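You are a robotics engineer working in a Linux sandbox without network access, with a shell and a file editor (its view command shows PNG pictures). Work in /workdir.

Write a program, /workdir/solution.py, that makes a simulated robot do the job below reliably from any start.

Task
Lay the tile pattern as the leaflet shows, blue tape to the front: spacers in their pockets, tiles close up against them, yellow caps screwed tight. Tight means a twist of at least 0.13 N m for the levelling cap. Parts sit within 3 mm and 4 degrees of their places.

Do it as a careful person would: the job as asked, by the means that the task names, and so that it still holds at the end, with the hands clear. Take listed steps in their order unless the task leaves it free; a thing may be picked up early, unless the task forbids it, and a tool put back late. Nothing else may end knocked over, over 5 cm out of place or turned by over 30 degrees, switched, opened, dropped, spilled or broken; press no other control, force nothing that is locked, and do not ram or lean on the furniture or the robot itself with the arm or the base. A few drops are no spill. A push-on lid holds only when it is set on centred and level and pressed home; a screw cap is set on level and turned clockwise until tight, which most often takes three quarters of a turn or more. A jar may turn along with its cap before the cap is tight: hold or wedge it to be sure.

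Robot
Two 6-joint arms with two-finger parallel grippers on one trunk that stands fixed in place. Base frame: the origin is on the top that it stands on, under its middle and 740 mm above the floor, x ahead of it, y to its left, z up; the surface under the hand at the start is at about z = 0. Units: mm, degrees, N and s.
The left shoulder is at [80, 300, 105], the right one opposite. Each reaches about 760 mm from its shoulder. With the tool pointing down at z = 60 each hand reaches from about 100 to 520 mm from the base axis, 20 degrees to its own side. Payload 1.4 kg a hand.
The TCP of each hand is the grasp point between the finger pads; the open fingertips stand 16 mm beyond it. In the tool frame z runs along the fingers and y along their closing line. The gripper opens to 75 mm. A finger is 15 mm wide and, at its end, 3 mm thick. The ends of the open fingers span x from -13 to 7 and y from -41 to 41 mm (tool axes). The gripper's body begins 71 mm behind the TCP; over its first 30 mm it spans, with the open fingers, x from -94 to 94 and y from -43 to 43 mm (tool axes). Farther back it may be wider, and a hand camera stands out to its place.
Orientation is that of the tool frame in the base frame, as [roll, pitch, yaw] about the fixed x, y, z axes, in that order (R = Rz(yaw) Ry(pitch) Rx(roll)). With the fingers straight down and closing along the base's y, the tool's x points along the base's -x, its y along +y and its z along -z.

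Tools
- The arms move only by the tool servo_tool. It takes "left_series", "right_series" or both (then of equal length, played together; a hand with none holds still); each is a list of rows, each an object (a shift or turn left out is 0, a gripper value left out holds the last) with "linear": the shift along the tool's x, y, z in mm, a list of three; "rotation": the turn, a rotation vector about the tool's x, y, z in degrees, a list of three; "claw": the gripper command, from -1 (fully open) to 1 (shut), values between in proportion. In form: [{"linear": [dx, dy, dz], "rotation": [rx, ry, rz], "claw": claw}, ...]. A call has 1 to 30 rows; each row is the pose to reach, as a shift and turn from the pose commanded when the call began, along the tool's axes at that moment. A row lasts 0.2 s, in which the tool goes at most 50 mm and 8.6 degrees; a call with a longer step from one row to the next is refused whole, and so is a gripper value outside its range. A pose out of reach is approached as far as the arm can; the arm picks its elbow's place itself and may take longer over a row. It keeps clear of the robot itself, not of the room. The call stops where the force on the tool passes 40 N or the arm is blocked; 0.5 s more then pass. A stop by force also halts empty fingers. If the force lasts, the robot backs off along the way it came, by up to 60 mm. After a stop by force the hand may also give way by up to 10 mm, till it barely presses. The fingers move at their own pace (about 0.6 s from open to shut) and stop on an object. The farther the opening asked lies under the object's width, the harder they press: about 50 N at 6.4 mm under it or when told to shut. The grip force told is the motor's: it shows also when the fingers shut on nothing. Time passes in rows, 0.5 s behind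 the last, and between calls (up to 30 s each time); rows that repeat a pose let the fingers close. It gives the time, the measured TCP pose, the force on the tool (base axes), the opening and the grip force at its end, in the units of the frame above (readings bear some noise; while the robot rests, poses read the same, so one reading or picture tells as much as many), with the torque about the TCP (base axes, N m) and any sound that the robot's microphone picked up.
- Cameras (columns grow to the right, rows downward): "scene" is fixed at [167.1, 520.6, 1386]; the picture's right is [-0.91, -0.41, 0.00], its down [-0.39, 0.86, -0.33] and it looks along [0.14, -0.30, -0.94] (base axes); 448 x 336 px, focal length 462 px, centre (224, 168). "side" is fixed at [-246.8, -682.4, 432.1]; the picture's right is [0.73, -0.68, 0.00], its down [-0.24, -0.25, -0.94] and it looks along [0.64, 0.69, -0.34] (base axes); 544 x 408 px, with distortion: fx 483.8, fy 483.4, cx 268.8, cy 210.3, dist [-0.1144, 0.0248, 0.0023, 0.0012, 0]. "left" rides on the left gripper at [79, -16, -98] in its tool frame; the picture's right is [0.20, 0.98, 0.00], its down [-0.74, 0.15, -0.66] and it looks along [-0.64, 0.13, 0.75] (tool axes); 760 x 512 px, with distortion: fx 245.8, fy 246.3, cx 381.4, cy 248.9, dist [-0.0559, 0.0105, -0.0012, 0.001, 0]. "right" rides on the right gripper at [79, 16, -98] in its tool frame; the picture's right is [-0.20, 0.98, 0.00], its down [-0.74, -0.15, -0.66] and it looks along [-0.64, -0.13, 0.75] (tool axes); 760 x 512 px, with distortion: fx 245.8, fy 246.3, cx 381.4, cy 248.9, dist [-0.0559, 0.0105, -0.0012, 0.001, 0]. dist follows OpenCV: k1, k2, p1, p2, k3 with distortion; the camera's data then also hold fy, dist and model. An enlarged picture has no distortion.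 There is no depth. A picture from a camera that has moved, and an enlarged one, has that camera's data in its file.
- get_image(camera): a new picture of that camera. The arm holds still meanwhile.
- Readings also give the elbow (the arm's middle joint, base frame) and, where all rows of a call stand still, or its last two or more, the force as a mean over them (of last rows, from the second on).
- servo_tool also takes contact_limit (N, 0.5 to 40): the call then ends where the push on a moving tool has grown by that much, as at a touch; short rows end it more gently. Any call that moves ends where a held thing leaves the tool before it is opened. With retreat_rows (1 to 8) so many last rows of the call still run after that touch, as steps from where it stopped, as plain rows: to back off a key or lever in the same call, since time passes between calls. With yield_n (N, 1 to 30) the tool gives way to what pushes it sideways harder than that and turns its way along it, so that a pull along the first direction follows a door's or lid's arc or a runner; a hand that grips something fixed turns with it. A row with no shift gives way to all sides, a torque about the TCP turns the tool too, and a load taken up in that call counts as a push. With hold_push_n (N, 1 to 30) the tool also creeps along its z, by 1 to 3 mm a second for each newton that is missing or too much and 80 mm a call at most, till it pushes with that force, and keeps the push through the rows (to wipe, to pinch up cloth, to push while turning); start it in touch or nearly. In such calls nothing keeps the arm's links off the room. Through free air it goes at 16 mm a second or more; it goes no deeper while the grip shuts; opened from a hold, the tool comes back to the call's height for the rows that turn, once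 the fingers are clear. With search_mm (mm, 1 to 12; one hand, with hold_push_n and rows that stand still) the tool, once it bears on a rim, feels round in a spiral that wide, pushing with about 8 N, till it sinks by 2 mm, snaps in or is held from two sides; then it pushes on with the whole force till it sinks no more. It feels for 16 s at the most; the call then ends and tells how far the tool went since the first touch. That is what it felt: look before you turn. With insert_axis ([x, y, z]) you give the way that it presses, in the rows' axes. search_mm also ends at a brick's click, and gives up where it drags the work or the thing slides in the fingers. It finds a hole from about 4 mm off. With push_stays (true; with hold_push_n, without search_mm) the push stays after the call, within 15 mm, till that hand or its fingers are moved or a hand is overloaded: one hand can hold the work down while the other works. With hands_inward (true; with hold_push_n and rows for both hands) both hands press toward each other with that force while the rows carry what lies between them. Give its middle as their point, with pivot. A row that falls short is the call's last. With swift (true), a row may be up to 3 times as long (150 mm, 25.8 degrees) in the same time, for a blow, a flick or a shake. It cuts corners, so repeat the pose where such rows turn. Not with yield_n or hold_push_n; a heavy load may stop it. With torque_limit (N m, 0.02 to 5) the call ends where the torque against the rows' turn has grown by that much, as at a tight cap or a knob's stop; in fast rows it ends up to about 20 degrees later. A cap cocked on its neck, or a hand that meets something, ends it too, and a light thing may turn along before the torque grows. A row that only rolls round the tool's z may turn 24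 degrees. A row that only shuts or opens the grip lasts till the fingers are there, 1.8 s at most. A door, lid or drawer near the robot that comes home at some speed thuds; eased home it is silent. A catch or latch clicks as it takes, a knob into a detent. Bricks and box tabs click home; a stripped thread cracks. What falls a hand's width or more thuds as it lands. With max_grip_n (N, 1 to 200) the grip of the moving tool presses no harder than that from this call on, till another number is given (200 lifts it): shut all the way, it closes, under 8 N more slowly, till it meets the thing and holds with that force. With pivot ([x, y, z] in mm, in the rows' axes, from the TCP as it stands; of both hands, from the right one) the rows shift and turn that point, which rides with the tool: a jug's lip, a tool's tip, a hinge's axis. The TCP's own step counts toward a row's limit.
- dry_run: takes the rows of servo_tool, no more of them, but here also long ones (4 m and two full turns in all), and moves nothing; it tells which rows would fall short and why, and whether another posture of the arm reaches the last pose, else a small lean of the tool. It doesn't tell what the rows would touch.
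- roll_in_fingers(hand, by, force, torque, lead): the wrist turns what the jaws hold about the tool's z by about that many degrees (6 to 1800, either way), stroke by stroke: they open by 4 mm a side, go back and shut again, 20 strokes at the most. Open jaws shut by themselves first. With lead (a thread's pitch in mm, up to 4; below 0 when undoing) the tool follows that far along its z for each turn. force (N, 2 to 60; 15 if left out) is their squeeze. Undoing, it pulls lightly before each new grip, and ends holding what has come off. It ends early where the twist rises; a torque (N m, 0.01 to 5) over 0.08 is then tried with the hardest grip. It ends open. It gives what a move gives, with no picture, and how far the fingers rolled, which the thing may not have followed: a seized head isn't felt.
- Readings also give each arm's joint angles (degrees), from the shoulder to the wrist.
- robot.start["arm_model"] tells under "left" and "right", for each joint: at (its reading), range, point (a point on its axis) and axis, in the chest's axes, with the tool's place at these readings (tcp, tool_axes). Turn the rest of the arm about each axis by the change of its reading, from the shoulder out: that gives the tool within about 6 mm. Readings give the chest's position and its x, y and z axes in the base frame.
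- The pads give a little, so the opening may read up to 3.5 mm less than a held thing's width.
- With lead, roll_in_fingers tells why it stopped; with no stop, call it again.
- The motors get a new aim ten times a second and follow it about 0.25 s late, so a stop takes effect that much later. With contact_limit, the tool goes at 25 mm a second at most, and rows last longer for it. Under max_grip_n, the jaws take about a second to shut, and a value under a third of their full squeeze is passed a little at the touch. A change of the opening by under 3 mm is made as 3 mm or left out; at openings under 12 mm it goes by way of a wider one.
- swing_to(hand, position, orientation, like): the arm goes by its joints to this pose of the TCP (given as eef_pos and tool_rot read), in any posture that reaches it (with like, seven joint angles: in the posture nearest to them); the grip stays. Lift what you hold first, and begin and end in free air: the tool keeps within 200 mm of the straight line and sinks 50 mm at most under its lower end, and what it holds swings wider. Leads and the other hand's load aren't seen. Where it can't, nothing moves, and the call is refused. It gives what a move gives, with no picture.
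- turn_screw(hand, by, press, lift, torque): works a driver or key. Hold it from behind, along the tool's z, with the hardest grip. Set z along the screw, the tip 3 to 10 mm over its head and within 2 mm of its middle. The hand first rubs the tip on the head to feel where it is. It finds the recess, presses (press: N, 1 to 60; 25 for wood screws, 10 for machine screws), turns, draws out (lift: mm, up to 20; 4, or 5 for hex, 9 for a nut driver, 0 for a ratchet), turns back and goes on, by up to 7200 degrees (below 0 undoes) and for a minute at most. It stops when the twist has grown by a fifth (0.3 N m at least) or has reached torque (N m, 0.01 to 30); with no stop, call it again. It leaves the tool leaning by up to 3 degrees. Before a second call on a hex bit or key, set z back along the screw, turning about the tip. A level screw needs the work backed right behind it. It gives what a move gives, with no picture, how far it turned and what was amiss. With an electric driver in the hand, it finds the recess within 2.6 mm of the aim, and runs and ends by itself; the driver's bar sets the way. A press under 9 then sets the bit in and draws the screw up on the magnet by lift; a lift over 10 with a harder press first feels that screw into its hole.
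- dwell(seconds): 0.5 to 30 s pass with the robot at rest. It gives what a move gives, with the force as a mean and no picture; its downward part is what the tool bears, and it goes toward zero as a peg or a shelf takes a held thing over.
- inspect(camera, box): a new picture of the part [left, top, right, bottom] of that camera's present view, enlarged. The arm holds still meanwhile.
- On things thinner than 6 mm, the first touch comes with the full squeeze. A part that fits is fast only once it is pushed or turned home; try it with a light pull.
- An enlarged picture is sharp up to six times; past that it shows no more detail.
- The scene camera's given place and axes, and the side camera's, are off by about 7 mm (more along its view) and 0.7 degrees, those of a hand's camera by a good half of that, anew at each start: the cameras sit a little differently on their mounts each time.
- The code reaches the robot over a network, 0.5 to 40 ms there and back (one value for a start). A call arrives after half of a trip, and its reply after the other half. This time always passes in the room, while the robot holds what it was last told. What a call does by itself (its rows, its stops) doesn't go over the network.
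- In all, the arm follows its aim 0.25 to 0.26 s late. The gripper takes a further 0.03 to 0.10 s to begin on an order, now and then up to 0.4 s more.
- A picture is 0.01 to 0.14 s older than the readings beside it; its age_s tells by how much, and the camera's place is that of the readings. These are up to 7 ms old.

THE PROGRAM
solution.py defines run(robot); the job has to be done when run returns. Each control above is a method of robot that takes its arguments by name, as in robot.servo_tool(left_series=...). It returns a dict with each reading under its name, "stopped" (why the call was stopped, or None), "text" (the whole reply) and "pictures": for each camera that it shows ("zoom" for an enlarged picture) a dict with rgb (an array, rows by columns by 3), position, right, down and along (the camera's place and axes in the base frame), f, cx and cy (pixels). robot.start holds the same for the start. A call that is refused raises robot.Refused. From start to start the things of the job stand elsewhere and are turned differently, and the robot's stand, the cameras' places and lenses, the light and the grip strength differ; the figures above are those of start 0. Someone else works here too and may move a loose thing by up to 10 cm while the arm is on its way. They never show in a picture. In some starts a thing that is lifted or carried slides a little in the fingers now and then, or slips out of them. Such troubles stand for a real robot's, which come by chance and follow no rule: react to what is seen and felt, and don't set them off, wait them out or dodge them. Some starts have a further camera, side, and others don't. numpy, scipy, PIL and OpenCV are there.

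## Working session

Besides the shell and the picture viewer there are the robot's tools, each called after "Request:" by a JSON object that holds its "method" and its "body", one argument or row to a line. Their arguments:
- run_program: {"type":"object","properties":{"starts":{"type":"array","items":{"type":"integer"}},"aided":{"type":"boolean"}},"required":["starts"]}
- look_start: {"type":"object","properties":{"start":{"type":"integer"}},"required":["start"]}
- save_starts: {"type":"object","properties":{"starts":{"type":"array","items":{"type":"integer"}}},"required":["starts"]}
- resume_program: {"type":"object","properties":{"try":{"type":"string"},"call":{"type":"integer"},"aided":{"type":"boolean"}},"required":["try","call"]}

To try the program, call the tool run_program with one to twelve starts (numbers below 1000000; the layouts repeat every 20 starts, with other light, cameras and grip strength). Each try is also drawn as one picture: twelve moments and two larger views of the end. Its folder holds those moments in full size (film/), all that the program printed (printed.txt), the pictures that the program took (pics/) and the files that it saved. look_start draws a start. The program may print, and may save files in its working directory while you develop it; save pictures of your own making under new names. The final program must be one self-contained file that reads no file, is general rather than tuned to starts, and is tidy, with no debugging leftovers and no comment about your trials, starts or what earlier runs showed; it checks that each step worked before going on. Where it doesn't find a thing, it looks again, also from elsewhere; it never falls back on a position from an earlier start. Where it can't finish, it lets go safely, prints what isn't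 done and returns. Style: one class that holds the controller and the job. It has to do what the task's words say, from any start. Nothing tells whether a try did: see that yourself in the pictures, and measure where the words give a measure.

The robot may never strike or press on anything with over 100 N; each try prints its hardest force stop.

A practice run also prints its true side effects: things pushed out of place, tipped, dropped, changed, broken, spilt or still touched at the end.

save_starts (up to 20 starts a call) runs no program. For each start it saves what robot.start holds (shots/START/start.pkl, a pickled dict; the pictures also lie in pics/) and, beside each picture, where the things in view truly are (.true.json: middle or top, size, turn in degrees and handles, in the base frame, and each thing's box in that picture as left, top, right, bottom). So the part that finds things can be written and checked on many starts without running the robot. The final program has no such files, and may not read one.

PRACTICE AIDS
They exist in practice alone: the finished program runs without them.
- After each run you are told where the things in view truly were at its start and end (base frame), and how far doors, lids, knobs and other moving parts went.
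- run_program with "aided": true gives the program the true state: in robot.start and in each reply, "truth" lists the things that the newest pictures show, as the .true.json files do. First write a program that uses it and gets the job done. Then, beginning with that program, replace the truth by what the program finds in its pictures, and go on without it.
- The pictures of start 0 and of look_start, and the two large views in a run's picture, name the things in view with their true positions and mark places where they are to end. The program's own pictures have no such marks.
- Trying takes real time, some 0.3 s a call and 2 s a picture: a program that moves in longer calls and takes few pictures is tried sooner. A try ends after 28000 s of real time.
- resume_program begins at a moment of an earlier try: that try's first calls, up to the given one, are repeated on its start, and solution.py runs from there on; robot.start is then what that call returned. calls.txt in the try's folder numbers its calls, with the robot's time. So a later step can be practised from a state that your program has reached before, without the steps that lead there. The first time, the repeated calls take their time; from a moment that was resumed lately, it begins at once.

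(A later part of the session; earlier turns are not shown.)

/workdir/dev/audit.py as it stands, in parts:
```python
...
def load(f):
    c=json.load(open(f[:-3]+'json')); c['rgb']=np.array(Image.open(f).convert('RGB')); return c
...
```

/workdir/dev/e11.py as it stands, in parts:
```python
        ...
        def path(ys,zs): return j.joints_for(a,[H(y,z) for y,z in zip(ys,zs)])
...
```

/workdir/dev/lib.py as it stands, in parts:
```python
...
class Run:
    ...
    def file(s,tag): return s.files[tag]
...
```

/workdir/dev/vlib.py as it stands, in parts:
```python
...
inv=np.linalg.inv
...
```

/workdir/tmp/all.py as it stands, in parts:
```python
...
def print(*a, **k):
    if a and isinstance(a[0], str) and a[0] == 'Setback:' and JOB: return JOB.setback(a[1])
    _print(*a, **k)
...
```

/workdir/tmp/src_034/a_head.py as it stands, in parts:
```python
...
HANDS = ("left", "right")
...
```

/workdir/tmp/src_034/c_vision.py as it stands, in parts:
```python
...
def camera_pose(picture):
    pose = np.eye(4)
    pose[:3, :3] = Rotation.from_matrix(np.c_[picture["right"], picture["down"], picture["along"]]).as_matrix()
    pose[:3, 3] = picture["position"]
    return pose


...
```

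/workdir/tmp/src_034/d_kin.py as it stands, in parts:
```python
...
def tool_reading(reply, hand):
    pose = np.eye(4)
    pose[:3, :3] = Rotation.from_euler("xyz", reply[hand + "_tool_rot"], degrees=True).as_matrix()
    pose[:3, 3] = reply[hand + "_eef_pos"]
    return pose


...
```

```bash
cd /workdir && cat > tmp/mv.py <<'E'
import sys; sys.path.insert(0,'/workdir/dev')
from lib import *
np.set_printoptions(precision=1,suppress=True,linewidth=200)
rows=[]
for d in sorted(glob.glob('runs/03[25]_*')):
    r=Run(d); st=r.D['start']; nom={}
    for h in HANDS: nom[h]=inv(tool_reading(st,h))@camera_pose(json.load(open(f'{d}/pics/000_{h}.json')))
    last=None; fol=None
    for e in r.log:
        if e['kind']=='call': last=e
        if e['kind']=='follow': fol=e
        if e['kind']=='view' and last:
            h=e['arm']['name']; c=json.load(open(r.file(e['tag'])[:-3]+'json'))
            P=tool_reading(last['r'],h); Q=camera_pose(c)@inv(nom[h])
            rows.append((norm(Q[:3,3]-P[:3,3]),d[5:],e['tag'][0],e['tag'][0]-last['n'],Q[:3,3]-P[:3,3],e['arm']['motors'],fol['by'],fol['rows']))
a=np.array([x[0] for x in rows]); print(len(a),np.percentile(a,[50,90,97,99,100]))
for x in sorted(rows,key=lambda x:-x[0])[:22]: print('%.1f'%x[0],*x[1:])
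el=np.array([x[5][2] for x in rows])
for lo,hi in((0,25),(25,30),(30,35),(35,40),(40,50),(50,70),(70,180)):
    m=(el>=lo)&(el<hi); print(lo,hi,m.sum(),np.percentile(a[m],[50,90,100]) if m.any() else '')
E
python3 tmp/mv.py
```

```text
2541 [0.9 1.5 1.8 2.  3.5]
3.5 032_start516 345 2 [ 1.4 -1.3  3. ] [ 41.6  56.7  32.   73.9  75.2 -39.8] push_home 4
3.3 032_start522 122 2 [1.5 1.1 2.8] [48.5 56.  29.9 74.7 91.  -1.5] set_down 23
2.9 032_start515 250 2 [1.6 1.6 1.8] [ 31.7  56.7  33.1  83.5  70.7 -56.4] push_home 4
2.8 032_start522 368 2 [ 0.6 -2.4  1.2] [ 30.8  55.1  35.6  85.3  74.7 -58.3] push_home 4
2.4 032_start408 233 2 [2.4 0.2 0.3] [ 39.9  50.   45.   82.6  79.8 -46.5] push_home 4
2.4 032_start408 451 2 [ 0.3  2.4 -0. ] [  58.9   28.4   73.5   79.8   86.2 -103.1] lift 4
2.3 035_start618 252 5 [-1.1 -2.   0.3] [29.8 24.1 69.  75.3 90.9 -4.5] survey 17
2.3 035_start618 251 4 [-1.1 -2.   0.3] [29.8 24.1 69.  75.3 90.9 -4.5] survey 17
2.3 035_start618 250 3 [-1.1 -2.   0.3] [29.8 24.1 69.  75.3 90.9 -4.5] survey 17
2.3 035_start618 249 2 [-1.1 -2.   0.3] [29.8 24.1 69.  75.3 90.9 -4.5] survey 17
2.2 032_start538 409 2 [-1.4 -0.7 -1.6] [ 53.3  44.7  55.8  81.3  86.8 -39.3] set_down 30
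2.1 032_start408 450 1 [ 0.4  2.1 -0.1] [  58.9   28.4   73.5   79.8   86.2 -103.1] lift 4
2.1 035_start609 229 2 [-0.3  2.1  0.1] [ 30.3  20.6  88.7  69.9  89.8 -56. ] set_down 28
2.1 032_start516 513 2 [-0.6  1.9  0.8] [ 43.3  35.6  63.9  81.7  80.5 -90.8] lift 4
2.1 032_start408 232 1 [2.1 0.3 0.1] [ 39.9  50.   45.   82.6  79.8 -46.5] push_home 4
2.1 035_start601 220 2 [-0.4 -2.   0.5] [  50.3   35.4   72.    72.    91.3 -104.5] lower 2
2.1 032_start408 515 2 [ 0.9  1.9 -0.2] [ 57.   32.5  69.4  80.1  81.5 -85. ] lift 3
2.1 032_start522 367 1 [ 0.  -2.   0.6] [ 30.8  55.1  35.6  85.3  74.7 -58.3] push_home 4
2.1 032_start408 514 1 [ 0.9  1.9 -0.2] [ 57.   32.5  69.4  80.1  81.5 -85. ] lift 3
2.1 035_start601 12 1 [-0.2 -2.   0.4] [  46.8   18.4   84.5   85.9   77.5 -106.1] calibrate_arm 16
2.0 032_start408 460 1 [ 0.7  1.9 -0.3] [ 57.4  31.5  75.1  76.   82.3 -89.8] screw_down 13
2.0 032_start516 598 2 [-1.5  1.4  0.2] [  61.3   41.    54.4   85.3   88.6 -108.7] set_down 23
0 25 8 [0.9 1.4 1.7]
25 30 21 [0.9 1.5 3.3]
30 35 28 [0.8 1.8 3.5]
35 40 46 [0.7 1.4 2.8]
40 50 232 [0.8 1.4 2.4]
50 70 746 [1.  1.5 2.3]
70 180 1460 [0.9 1.5 2.4]
```

```bash
cd /workdir; cmp solution.py tmp/solution_034.py && echo same; cat src/[a-z]_*.py | cmp - solution.py && echo src-same; wc -l solution.py; ls src dev | head -80
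```

```text
same
src-same
1645 solution.py
dev:
an2.py
audit.py
build.sh
drop.sh
e1.py
e10.py
e11.py
e12.py
e13.py
e14.py
e15.py
e16.py
e2.py
e3.py
e4.py
e5.py
e6.py
e7.py
e8.py
e9.py
ed.py
ends.py
harness.py
hb.py
hb2.py
kfit.py
kfit2.py
lf.py
lf2.py
lf3.py
lf4.py
lf5.py
lf6.py
lf6.sh
lib.py
mkset.py
mock.py
mont.py
n.sh
nudge.py
offs.py
plan.py
resume.sh
rk.py
rk2.py
seq.py
sh1.py
show.py
snd.py
sp1.py
sp2.py
sp3.py
sp4.py
sp5.py
sp6.py
sp7.py
stat.py
sv.py
sv2.py
sv3.py
sv4.py
sv5.py
t.py
v1.py
vlib.py
xlib.py

src:
a_head.py
b_shapes.py
c_vision.py
d_kin.py
e_motion.py
f_look.py
g_plan.py
h_work.py
z_run.py
```

```bash
cd /workdir; cat src/a_head.py src/d_kin.py src/e_motion.py
```

```text
"""Lays the tile pattern of the leaflet: spacers, three rows of tiles, levelling caps.

Each part is found by fitting its edges to the hand cameras' pictures. The arms are first calibrated
on the backer board; every grip and every placement is then steered by pictures taken close by.
Units are mm and degrees. Poses are 4 x 4 matrices; a part's origin is the middle of its underside,
the board's is the middle of its face, with x along the tape and the tape on the side of -y.
"""
import itertools
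from types import SimpleNamespace as Record

import cv2
import numpy as np
from numpy.linalg import inv, norm
from scipy.linalg import eigh
from scipy.ndimage import gaussian_filter1d
from scipy.optimize import least_squares, linear_sum_assignment
from scipy.spatial import ConvexHull
from scipy.spatial.transform import Rotation

HANDS = ("left", "right")
SIDE = {"left": 1, "right": -1}
DOWN = np.diag([-1.0, 1.0, -1.0, 1.0])

# The kit.
PATTERN = {"middle": ("green", "cream", "red"), "back": ("green", "red", "cream"), "front": ("red", "green", "cream")}
ROW_AT = {"middle": 0, "back": 54, "front": -54}
COLUMN_AT = (-104, 0, 104)
POCKETS = [(u, v) for u in (-52, 52) for v in (-27, 27)]
POCKET_DEPTH = 4
BOARD_THICKNESS = 12
RACK_HEIGHT = 6
HEIGHT = {"spacer": 40, "tile": 9, "cap": 24}
OVER_STEMS = 39
CAP_SEAT = 10.1
CAP_PITCH = 2.5
CAP_TWIST = 0.165
STOCK = {"spacer": 4, "cap": 4, "green": 3, "red": 3, "cream": 3}

# Grips: the width between the fingers, the tips' height over the part's underside, the openings before and after,
# the headings that the hand may have, and how many turns of the part look alike.
GRIP = {"spacer": Record(width=8, tips=22, wide=34, loose=24, headings=np.arange(0, 360, 15), alike=4),
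        "tile": Record(width=50, tips=1.5, wide=75, loose=56, headings=np.array([0, 180]), alike=2),
        "cap": Record(width=25.5, tips=10.5, wide=52, loose=38, headings=np.arange(0, 360, 15), alike=24)}
LEANS = np.array([0, 4, 8, 12, 16, 20])
# A fallen part is gripped across its waist: how far up its axis that is, and how far the tips reach past the axis.
WAIST = {"spacer": Record(height=26, depth=4), "cap": Record(height=20, depth=8)}

# The arms.
JOINTS = [0, 1, 3, 4, 5, 6]
FRICTION = np.array([0.15, 0.43, 0.25, 0.28, 0.28, 0.25])
BACKLASH = np.array([0.13, 0.05, 0.02, 0.02, 0.05, 0.04])
SWERVE = np.array([0.3, 0, 0, 0, 0.5, 0.5])
MID_POSTURE = np.array([0, 25, 80, 75, 90, 0])
MODEL_SPREAD = np.r_[[3] * 6, [1] * 6, [1.5] * 3, 3, 3, 3, 0.5, 0.5, 0.1, 1, 1, 1, 0.4, 0.4, 0.4]
FULL_OPENING = 75
FINGERTIP = 16
# A finger's cross-sections in the tool's frame: z, the x of its far edge, its thickness.
FINGER = np.array([(-75, -70, 29), (-52, -62, 29), (-10, -28, 7.2), (16, -5, 2.7)])
# The postures from which an arm looks at the board: turn, lean, roll, height, distance before the middle.
POSTURES = [(0, 8, 0, 125, 0), (50, 5, 8, 125, 0), (20, 3, 0, 70, 50), (100, 15, -6, 90, 30), (55, 22, -8, 70, 20),
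            (5, 25, 8, 110, 0), (-45, 5, -8, 80, 30), (-95, 10, 5, 100, 20)]


# Poses

def twist(vectors):
    """Poses from rows of a shift and a rotation vector."""
    vectors = np.asarray(vectors, float)
    flat = vectors.reshape(-1, 6)
    poses = np.tile(np.eye(4), (len(flat), 1, 1))
    poses[:, :3, :3] = Rotation.from_rotvec(flat[:, 3:], degrees=True).as_matrix()
    poses[:, :3, 3] = flat[:, :3]
    return poses.reshape(vectors.shape[:-1] + (4, 4))


def untwist(poses):
    return np.concatenate([poses[..., :3, 3], Rotation.from_matrix(poses[..., :3, :3]).as_rotvec(degrees=True)], -1)


def frame(x=0.0, y=0.0, z=0.0, yaw=0.0):
    return twist([x, y, z, 0, 0, yaw])


def pitched(angles):
    return twist(np.multiply.outer(angles, np.eye(6)[4]))


def yawed(angles):
    return twist(np.multiply.outer(angles, np.eye(6)[5]))


def apply(pose, points):
    return np.asarray(points, float) @ pose[:3, :3].T + pose[:3, 3]


def bearing(vector):
    return np.degrees(np.arctan2(vector[..., 1], vector[..., 0]))


def yaw_of(pose):
    return bearing(pose[..., :3, 0])


def tilt_of(pose):
    return np.degrees(np.arccos(np.clip(pose[..., 2, 2], -1, 1)))


def wrap(angle, period=360):
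    return (angle + period / 2) % period - period / 2


def levelled(pose, z=None, yaw=None):
    return frame(*pose[:2, 3], pose[2, 3] if z is None else z, yaw_of(pose) if yaw is None else yaw)


def between(first, second, count):
    """Poses on the straight way from first to second, without the first."""
    return first @ twist(np.linspace(0, 1, count + 1)[1:, None] * untwist(inv(first) @ second))


def grid(*axes):
    return np.stack(np.meshgrid(*axes, indexing="ij"), -1).reshape(-1, len(axes)).astype(float)


def span(half, step):
    return np.arange(-(half // step), half // step + 1) * step


# Kinematics. An arm's model holds its joints' offsets, gains and sag, and the offsets of its foot and its hand.

def make_arm(start, hand):
    given, chest = start["arm_model"][hand], np.array(start["chest position"], float)
    axes = np.array(given["axis"], float)[JOINTS]
    tool = np.eye(4)
    tool[:3, :3] = Rotation.from_matrix(np.array(given["tool_axes"]).T).as_matrix()
    tool[:3, 3] = given["tcp"] + chest
    arm = Record(name=hand, axes=axes / norm(axes, axis=1)[:, None], points=np.array(given["point"])[JOINTS] + chest,
                 zero=np.array(given["at"])[JOINTS], limits=np.array(given["range"])[JOINTS], tool=tool,
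                 model=np.zeros(len(MODEL_SPREAD)), sightings=[], held=None, taken_at=None, sag=np.zeros(6), drive=np.zeros(6),
                 play=np.zeros(6), fingers_found=False, command=tool_reading(start, hand))
    arm.foot = arm.points[0]
    arm.motors = arm.goal = motor_angles(arm, start)
    arm.camera = inv(arm.command) @ camera_pose(start["pictures"][hand])
    arm.lens = make_view(start["pictures"][hand], np.eye(4))
    return arm


def tool_reading(reply, hand):
    pose = np.eye(4)
    pose[:3, :3] = Rotation.from_euler("xyz", reply[hand + "_tool_rot"], degrees=True).as_matrix()
    pose[:3, 3] = reply[hand + "_eef_pos"]
    return pose


def motor_angles(arm, reply):
    """The joint angles, made finer by the reading of the tool's pose."""
    angles = np.array(reply[arm.name + "_joint angles"], float)[JOINTS]
    finer = solve(arm, tool_reading(reply, arm.name)[None], angles, chain)[0][0]
    return np.clip(finer, angles - 0.05, angles + 0.05)


def chain(arm, angles):
    """Tool poses as the motors tell them for rows of joint angles, and their Jacobians."""
    count = len(angles)
    turns = Rotation.from_rotvec(((angles - arm.zero)[..., None] * arm.axes).reshape(-1, 3), degrees=True)
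    steps = np.tile(np.eye(4), (count, 6, 1, 1))
    steps[..., :3, :3] = turns.as_matrix().reshape(count, 6, 3, 3)
    steps[..., :3, 3] = arm.points - np.einsum("njab,jb->nja", steps[..., :3, :3], arm.points)
    for joint in range(1, 6):
        steps[:, joint] = steps[:, joint - 1] @ steps[:, joint]
    poses = steps[:, 5] @ arm.tool
    axes = np.einsum("njab,jb->nja", steps[..., :3, :3], arm.axes)
    points = np.einsum("njab,jb->nja", steps[..., :3, :3], arm.points) + steps[..., :3, 3]
    speeds = np.radians(np.cross(axes, poses[:, None, :3, 3] - points))
    return poses, np.concatenate([speeds, axes], 2).transpose(0, 2, 1)


def true_chain(arm, angles, model=None):
    """The same for the hand as it truly stands."""
    model = arm.model if model is None else model
    bent = angles + model[:6] + model[6:12] * np.radians(angles - MID_POSTURE)
    bent[:, 1:4] += model[12:15] * chain(arm, angles)[1][:, 2, 1:4] / 5
    poses, jacobians = chain(arm, bent)
    foot = frame(*arm.foot)
    return foot @ twist(model[15:21]) @ inv(foot) @ poses @ twist(model[21:27]), jacobians


def solve(arm, targets, near=None, forward=true_chain):
    """Joint angles for these tool poses, and how many degrees they keep from the joints' limits."""
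    if near is None:
        toward = bearing(targets[:, :3, 3] - 44 * targets[:, :3, 0] - 150 * targets[:, :3, 2] - arm.foot)
        heading = bearing(targets[:, :3, 1]) - 90
        near = np.tile(MID_POSTURE, (len(targets), 1)).astype(float)
        near[:, 0] = toward * arm.axes[0, 2]
        near[:, 5] = wrap(heading - toward) * np.sign(arm.axes[5, 2])
    angles = np.array(np.broadcast_to(near, (len(targets), 6)))
    for _ in range(12):
        poses, jacobians = forward(arm, angles)
        turn = Rotation.from_matrix(targets[:, :3, :3] @ poses[:, :3, :3].transpose(0, 2, 1)).as_rotvec(degrees=True)
        error = np.c_[targets[:, :3, 3] - poses[:, :3, 3], turn]
        if np.abs(error).max() < 0.01:
            break
        back = jacobians.transpose(0, 2, 1)
        step = np.linalg.solve(back @ jacobians + 1e-3 * np.eye(6), back @ error[..., None])[..., 0]
        angles += step * np.minimum(1, 25 / (np.abs(step).max(1, keepdims=True) + 1e-9))
    room = np.minimum(angles - arm.limits[:, 0], arm.limits[:, 1] - angles).min(1)
    return angles, np.where(np.abs(error).max(1) < 0.2, room, -90)


def solve_leaning(arm, targets, near=None):
    """As solve, but a pose too far for the elbow is drawn in, and one too high for the wrist leans out about the tips."""
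    targets = targets.copy()
    for _ in range(16):
        angles, room = solve(arm, targets, near)
        inward = arm.foot[:2] - targets[:, :2, 3]
        far = ((angles[:, 2] < 16) | (room == -90)) & (norm(inward, axis=1) > 380)
        if far.any():
            targets[far, :2, 3] += 0.012 * inward[far]
            continue
        excess = angles[:, 3] - (arm.limits[3, 1] - 1.5)
        if excess.max() < 0.3:
            break
        toward = np.radians(angles[:, 0] * arm.axes[0, 2])
        axes = np.c_[np.sin(toward), -np.cos(toward), 0 * toward] * np.clip(0.55 * excess, 0, 15)[:, None]
        tips = targets[:, :3, 3] + FINGERTIP * targets[:, :3, 2]
        targets[:, :3, :3] = Rotation.from_rotvec(axes, degrees=True).as_matrix() @ targets[:, :3, :3]
        targets[:, :3, 3] = tips - FINGERTIP * targets[:, :3, 2]
        near = angles
    return angles, room


def clearance(arm, angles):
    """How far the gripper and its camera keep from the arm's own shoulder."""
    tools = chain(arm, angles)[0]
    cameras = (tools @ arm.camera)[:, :3, 3]
    for_camera = norm(cameras[:, :2] - arm.foot[:2], axis=1) - np.clip(163 - 0.6 * cameras[:, 2], 40, 95)
    for_gripper = norm(tools[:, :2, 3] - arm.foot[:2], axis=1) - np.minimum(142, 92 + 0.75 * np.abs(angles[:, 5]))
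    return np.minimum(for_camera, for_gripper)


def strain(arm, hands):
    """How near these poses are to the arm's limits: 0 well within them, infinite beyond."""
    angles, room = solve(arm, hands)
    spare, bend = clearance(arm, angles), angles[:, 2] - 25
    cost = 2 * np.maximum(8 - room, 0) + np.maximum(15 - spare, 0) + np.maximum(15 - bend, 0)
    return np.where((room > 1.5) & (spare > 0) & (bend > 0), cost, np.inf)


def is_calibrated(arm):
    return arm.fingers_found and len(arm.sightings) >= 4


def calibrate(arms, board):
    """Fits the arms' models and the level board's pose to the board as the hands saw it; gives that pose."""
    arms = [arm for arm in arms if arm.sightings]
    count = len(MODEL_SPREAD)

    def misfits(values):
        back, parts = inv(frame(*values[:4])), []
        for arm, model in zip(arms, values[4:].reshape(-1, count)):
            hands = true_chain(arm, np.array([s.angles for s in arm.sightings]), model)[0]
            errors = untwist(back @ hands @ arm.camera @ np.array([s.board for s in arm.sightings]))
            errors = errors / np.array([s.doubt for s in arm.sightings])
            parts.append(errors / (1 + np.square(errors).sum(1, keepdims=True) / 30) ** 0.25)
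        anchor = (values[:4] - begin[:4]) / [30, 30, 30, 5]
        return np.r_[np.concatenate(parts).ravel(), (values[4:].reshape(-1, count) / MODEL_SPREAD).ravel(), anchor]

    begin = np.r_[board[:3, 3], yaw_of(board), np.concatenate([arm.model for arm in arms])]
    values = least_squares(misfits, begin, x_scale="jac", max_nfev=25).x
    for arm, model in zip(arms, values[4:].reshape(-1, count)):
        arm.model = model
    return frame(*values[:4])


def leaflet_steps():
    """The leaflet's steps as lists of slots. A slot's part is set down at its place from the height of rise, and ends at home."""
    def slot(kind, sort, home, rise, outward=0, upward=0):
        return Record(kind=kind, sort=sort, home=home, place=frame(0, outward, upward) @ home, rise=rise, part=None, done=False)

    steps = [[slot("spacer", "spacer", frame(u, v, -POCKET_DEPTH), 7) for u, v in POCKETS]]
    for row, colours in PATTERN.items():
        v = ROW_AT[row]
        steps.append([slot("tile", colour, frame(u, v), 13 if v else OVER_STEMS, 5 * np.sign(v)) for u, colour in zip(COLUMN_AT, colours)])
    return steps + [[slot("cap", "cap", frame(u, v, HEIGHT["tile"]), 21, upward=CAP_SEAT) for u, v in POCKETS]]


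class TileSetter:
    """Drives the two arms and does the job. A step that fails its check raises RuntimeError and is tried again."""

    def __init__(self, robot):
        self.robot = robot
        self.reply = robot.start
        self.arms = {hand: make_arm(robot.start, hand) for hand in HANDS}
        self.active = None
        self.level = 2 * BOARD_THICKNESS
        self.board = None
        self.parts = []
        self.hints = []
        self.letdowns = []
        self.stock_known = False
        self.failed_routes = []
        self.steps = leaflet_steps()

    # Moving

    def hand(self, arm):
        """Where the hand truly is."""
        return true_chain(arm, (arm.motors - arm.play)[None])[0][0]

    def opening(self, arm):
        return self.reply[arm.name + "_gripper_width"]

    def take_reading(self, arm, reply):
        self.reply = reply
        arm.motors = motor_angles(arm, reply)

    def resume(self, arm):
        """After a stop, the servo holds the pose that it has reached."""
        arm.command, arm.goal = tool_reading(self.reply, arm.name), arm.motors - arm.play

    def send(self, arm, commands, opening=None, **options):
        """Has the servo follow these commanded poses."""
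        poses, last, pace = [], arm.command, 3 if options.get("swift") else 1
        for command in commands:
            step = untwist(inv(last) @ command)
            poses += list(between(last, command, int(max(norm(step[:3]) / 46, norm(step[3:]) / 8) / pace) + 1))
            last = command
        for first in range(0, len(poses), 30):
            batch = np.array(poses[first:first + 30])
            rows = [{"linear": step[:3].tolist(), "rotation": step[3:].tolist()} for step in untwist(inv(arm.command) @ batch)]
            if opening is not None:
                rows[0]["claw"] = float(np.clip(1 - 2 * opening / FULL_OPENING, -1, 1))
            self.take_reading(arm, self.robot.servo_tool(**{arm.name + "_series": rows}, **options))
            arm.command = batch[-1]
            short = "out of reach" in self.reply["text"] and norm(untwist(inv(arm.command) @ tool_reading(self.reply, arm.name))) > 6
            if self.reply["stopped"] or short:
                self.resume(arm)
                raise RuntimeError(self.reply["stopped"] or "the arm fell short")

    def follow(self, arm, path, **options):
        """Takes the joints through these angles, commanding ahead of them by their sag, friction and backlash."""
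        commands = []
        for angles in path:
            moves = np.abs(angles - arm.goal) > 0.03
            arm.drive = np.where(moves, np.sign(angles - arm.goal), arm.drive)
            arm.goal = np.where(moves, angles, arm.goal)
            commands.append(arm.goal + arm.sag + arm.drive * (FRICTION + BACKLASH))
        arm.play = arm.drive * BACKLASH
        self.send(arm, chain(arm, np.clip(commands, arm.limits[:, 0] + 0.1, arm.limits[:, 1] - 0.1))[0], **options)

    def trim(self, arm, gain=1.0):
        """Learns from where the joints came to rest in free air."""
        lag = arm.goal + arm.play - arm.motors
        if np.abs(lag).max() < 2.5:
            arm.sag = np.clip(arm.sag + gain * lag, -2, 2)
        else:
            arm.command = chain(arm, (arm.motors + arm.sag + arm.drive * FRICTION)[None])[0][0]
            arm.goal = arm.motors - arm.play

    def joints_for(self, arm, poses, near=None, slack=1):
        angles, room = solve_leaning(arm, np.array(poses), near)
        if room.min() < -slack:
            raise RuntimeError("a pose is out of reach")
        return np.clip(angles, arm.limits[:, 0] + 0.4, arm.limits[:, 1] - 0.4)

    def move(self, arm, *targets, step=10, **options):
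        """Straight moves from pose to pose."""
        poses = [true_chain(arm, arm.goal[None])[0][0]]
        for target in targets:
            change = untwist(inv(poses[-1]) @ target)
            poses += list(between(poses[-1], target, int(max(norm(change[:3]) / step, norm(change[3:]) / 6)) + 1))
        self.follow(arm, self.joints_for(arm, poses[1:], arm.goal, 4), **options)

    def miss(self, arm, target):
        """The fingertips' shift and turn from where they would be at the target."""
        return untwist(frame(z=-FINGERTIP) @ inv(target) @ self.hand(arm) @ frame(z=FINGERTIP))

    def aim(self, arm, target, within, **options):
        """Comes down on the target till the fingertips are that near; the joints take the same way each time."""
        if strain(arm, target[None])[0] == np.inf and solve(arm, target[None], arm.goal)[1][0] < 0.3:
            raise RuntimeError("a pose is out of reach")
        height = max(self.hand(arm)[2, 3] - target[2, 3], 6)
        for _ in range(4):
            path = self.joints_for(arm, [frame(z=z) @ target for z in np.r_[np.arange(height, 7, -12), 6, 6, 6, 3, 0]], arm.goal, 12)
            path[:-3] += SWERVE
            self.follow(arm, path, **options)
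            miss = self.miss(arm, target)
            if norm(miss[:3]) < within and norm(miss[3:]) < 0.7 * within:
                return
            if norm(miss[:3]) > 12:
                raise RuntimeError("the hand is held up")
            self.trim(arm, 0.5)
            height = 6

    def travel(self, arm, target, **options):
        """Up, across above everything, and down to the target."""
        if self.active not in (None, arm):
            self.park(self.active)
        self.active = arm
        here = self.hand(arm)
        hanging = max(FINGERTIP, norm(arm.held.in_hand[:3, 3])) + 8 if arm.held else FINGERTIP
        level = self.level + HEIGHT["spacer"] + 14 + hanging
        tops = np.array([frame(z=max(level - pose[2, 3], 0)) @ pose for pose in (here, target)])
        rise = self.joints_for(arm, between(here, tops[0], int((tops[0, 2, 3] - here[2, 3]) / 14) + 1), arm.motors, 20)
        fall = self.joints_for(arm, [tops[1], *between(tops[1], target, int((tops[1, 2, 3] - target[2, 3]) / 14) + 1)], None, 12)
        change = fall[0] - rise[-1]
        count = int(max(norm(tops[1, :3, 3] - tops[0, :3, 3]) / 34, np.abs(change).max() / 7)) + 2
        share = np.linspace(0, 1, count + 1)[1:-1]
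        share -= 0.07 * np.sin(2 * np.pi * share)
        swing = rise[-1] + share[:, None] * change
        poses = true_chain(arm, swing)[0]
        outward = poses[:, :2, 3] - arm.foot[:2]
        radii = norm(outward, axis=1)
        bulge = (1 - np.cos(np.radians(change[0] / 2))) * 4 * share * (1 - share) * radii
        poses[:, :2, 3] += np.maximum(-bulge, 10 - clearance(arm, swing))[:, None] * outward / radii[:, None]
        poses[:, 2, 3] = tops[0, 2, 3] + share * (tops[1, 2, 3] - tops[0, 2, 3])
        across, room = solve_leaning(arm, poses, swing)
        self.follow(arm, np.r_[rise, np.where(room[:, None] > -1, across, swing), fall], **options)
        self.trim(arm, 0.4)

    def park(self, arm):
        """Takes the arm out of the other one's way."""
        self.active = arm
        self.travel(arm, frame(*arm.foot[:2], 150, 25 * SIDE[arm.name]) @ frame(x=250) @ DOWN)
        self.active = None

    def set_fingers(self, arm, opening, **options):
        self.send(arm, [arm.command], opening, **options)
```

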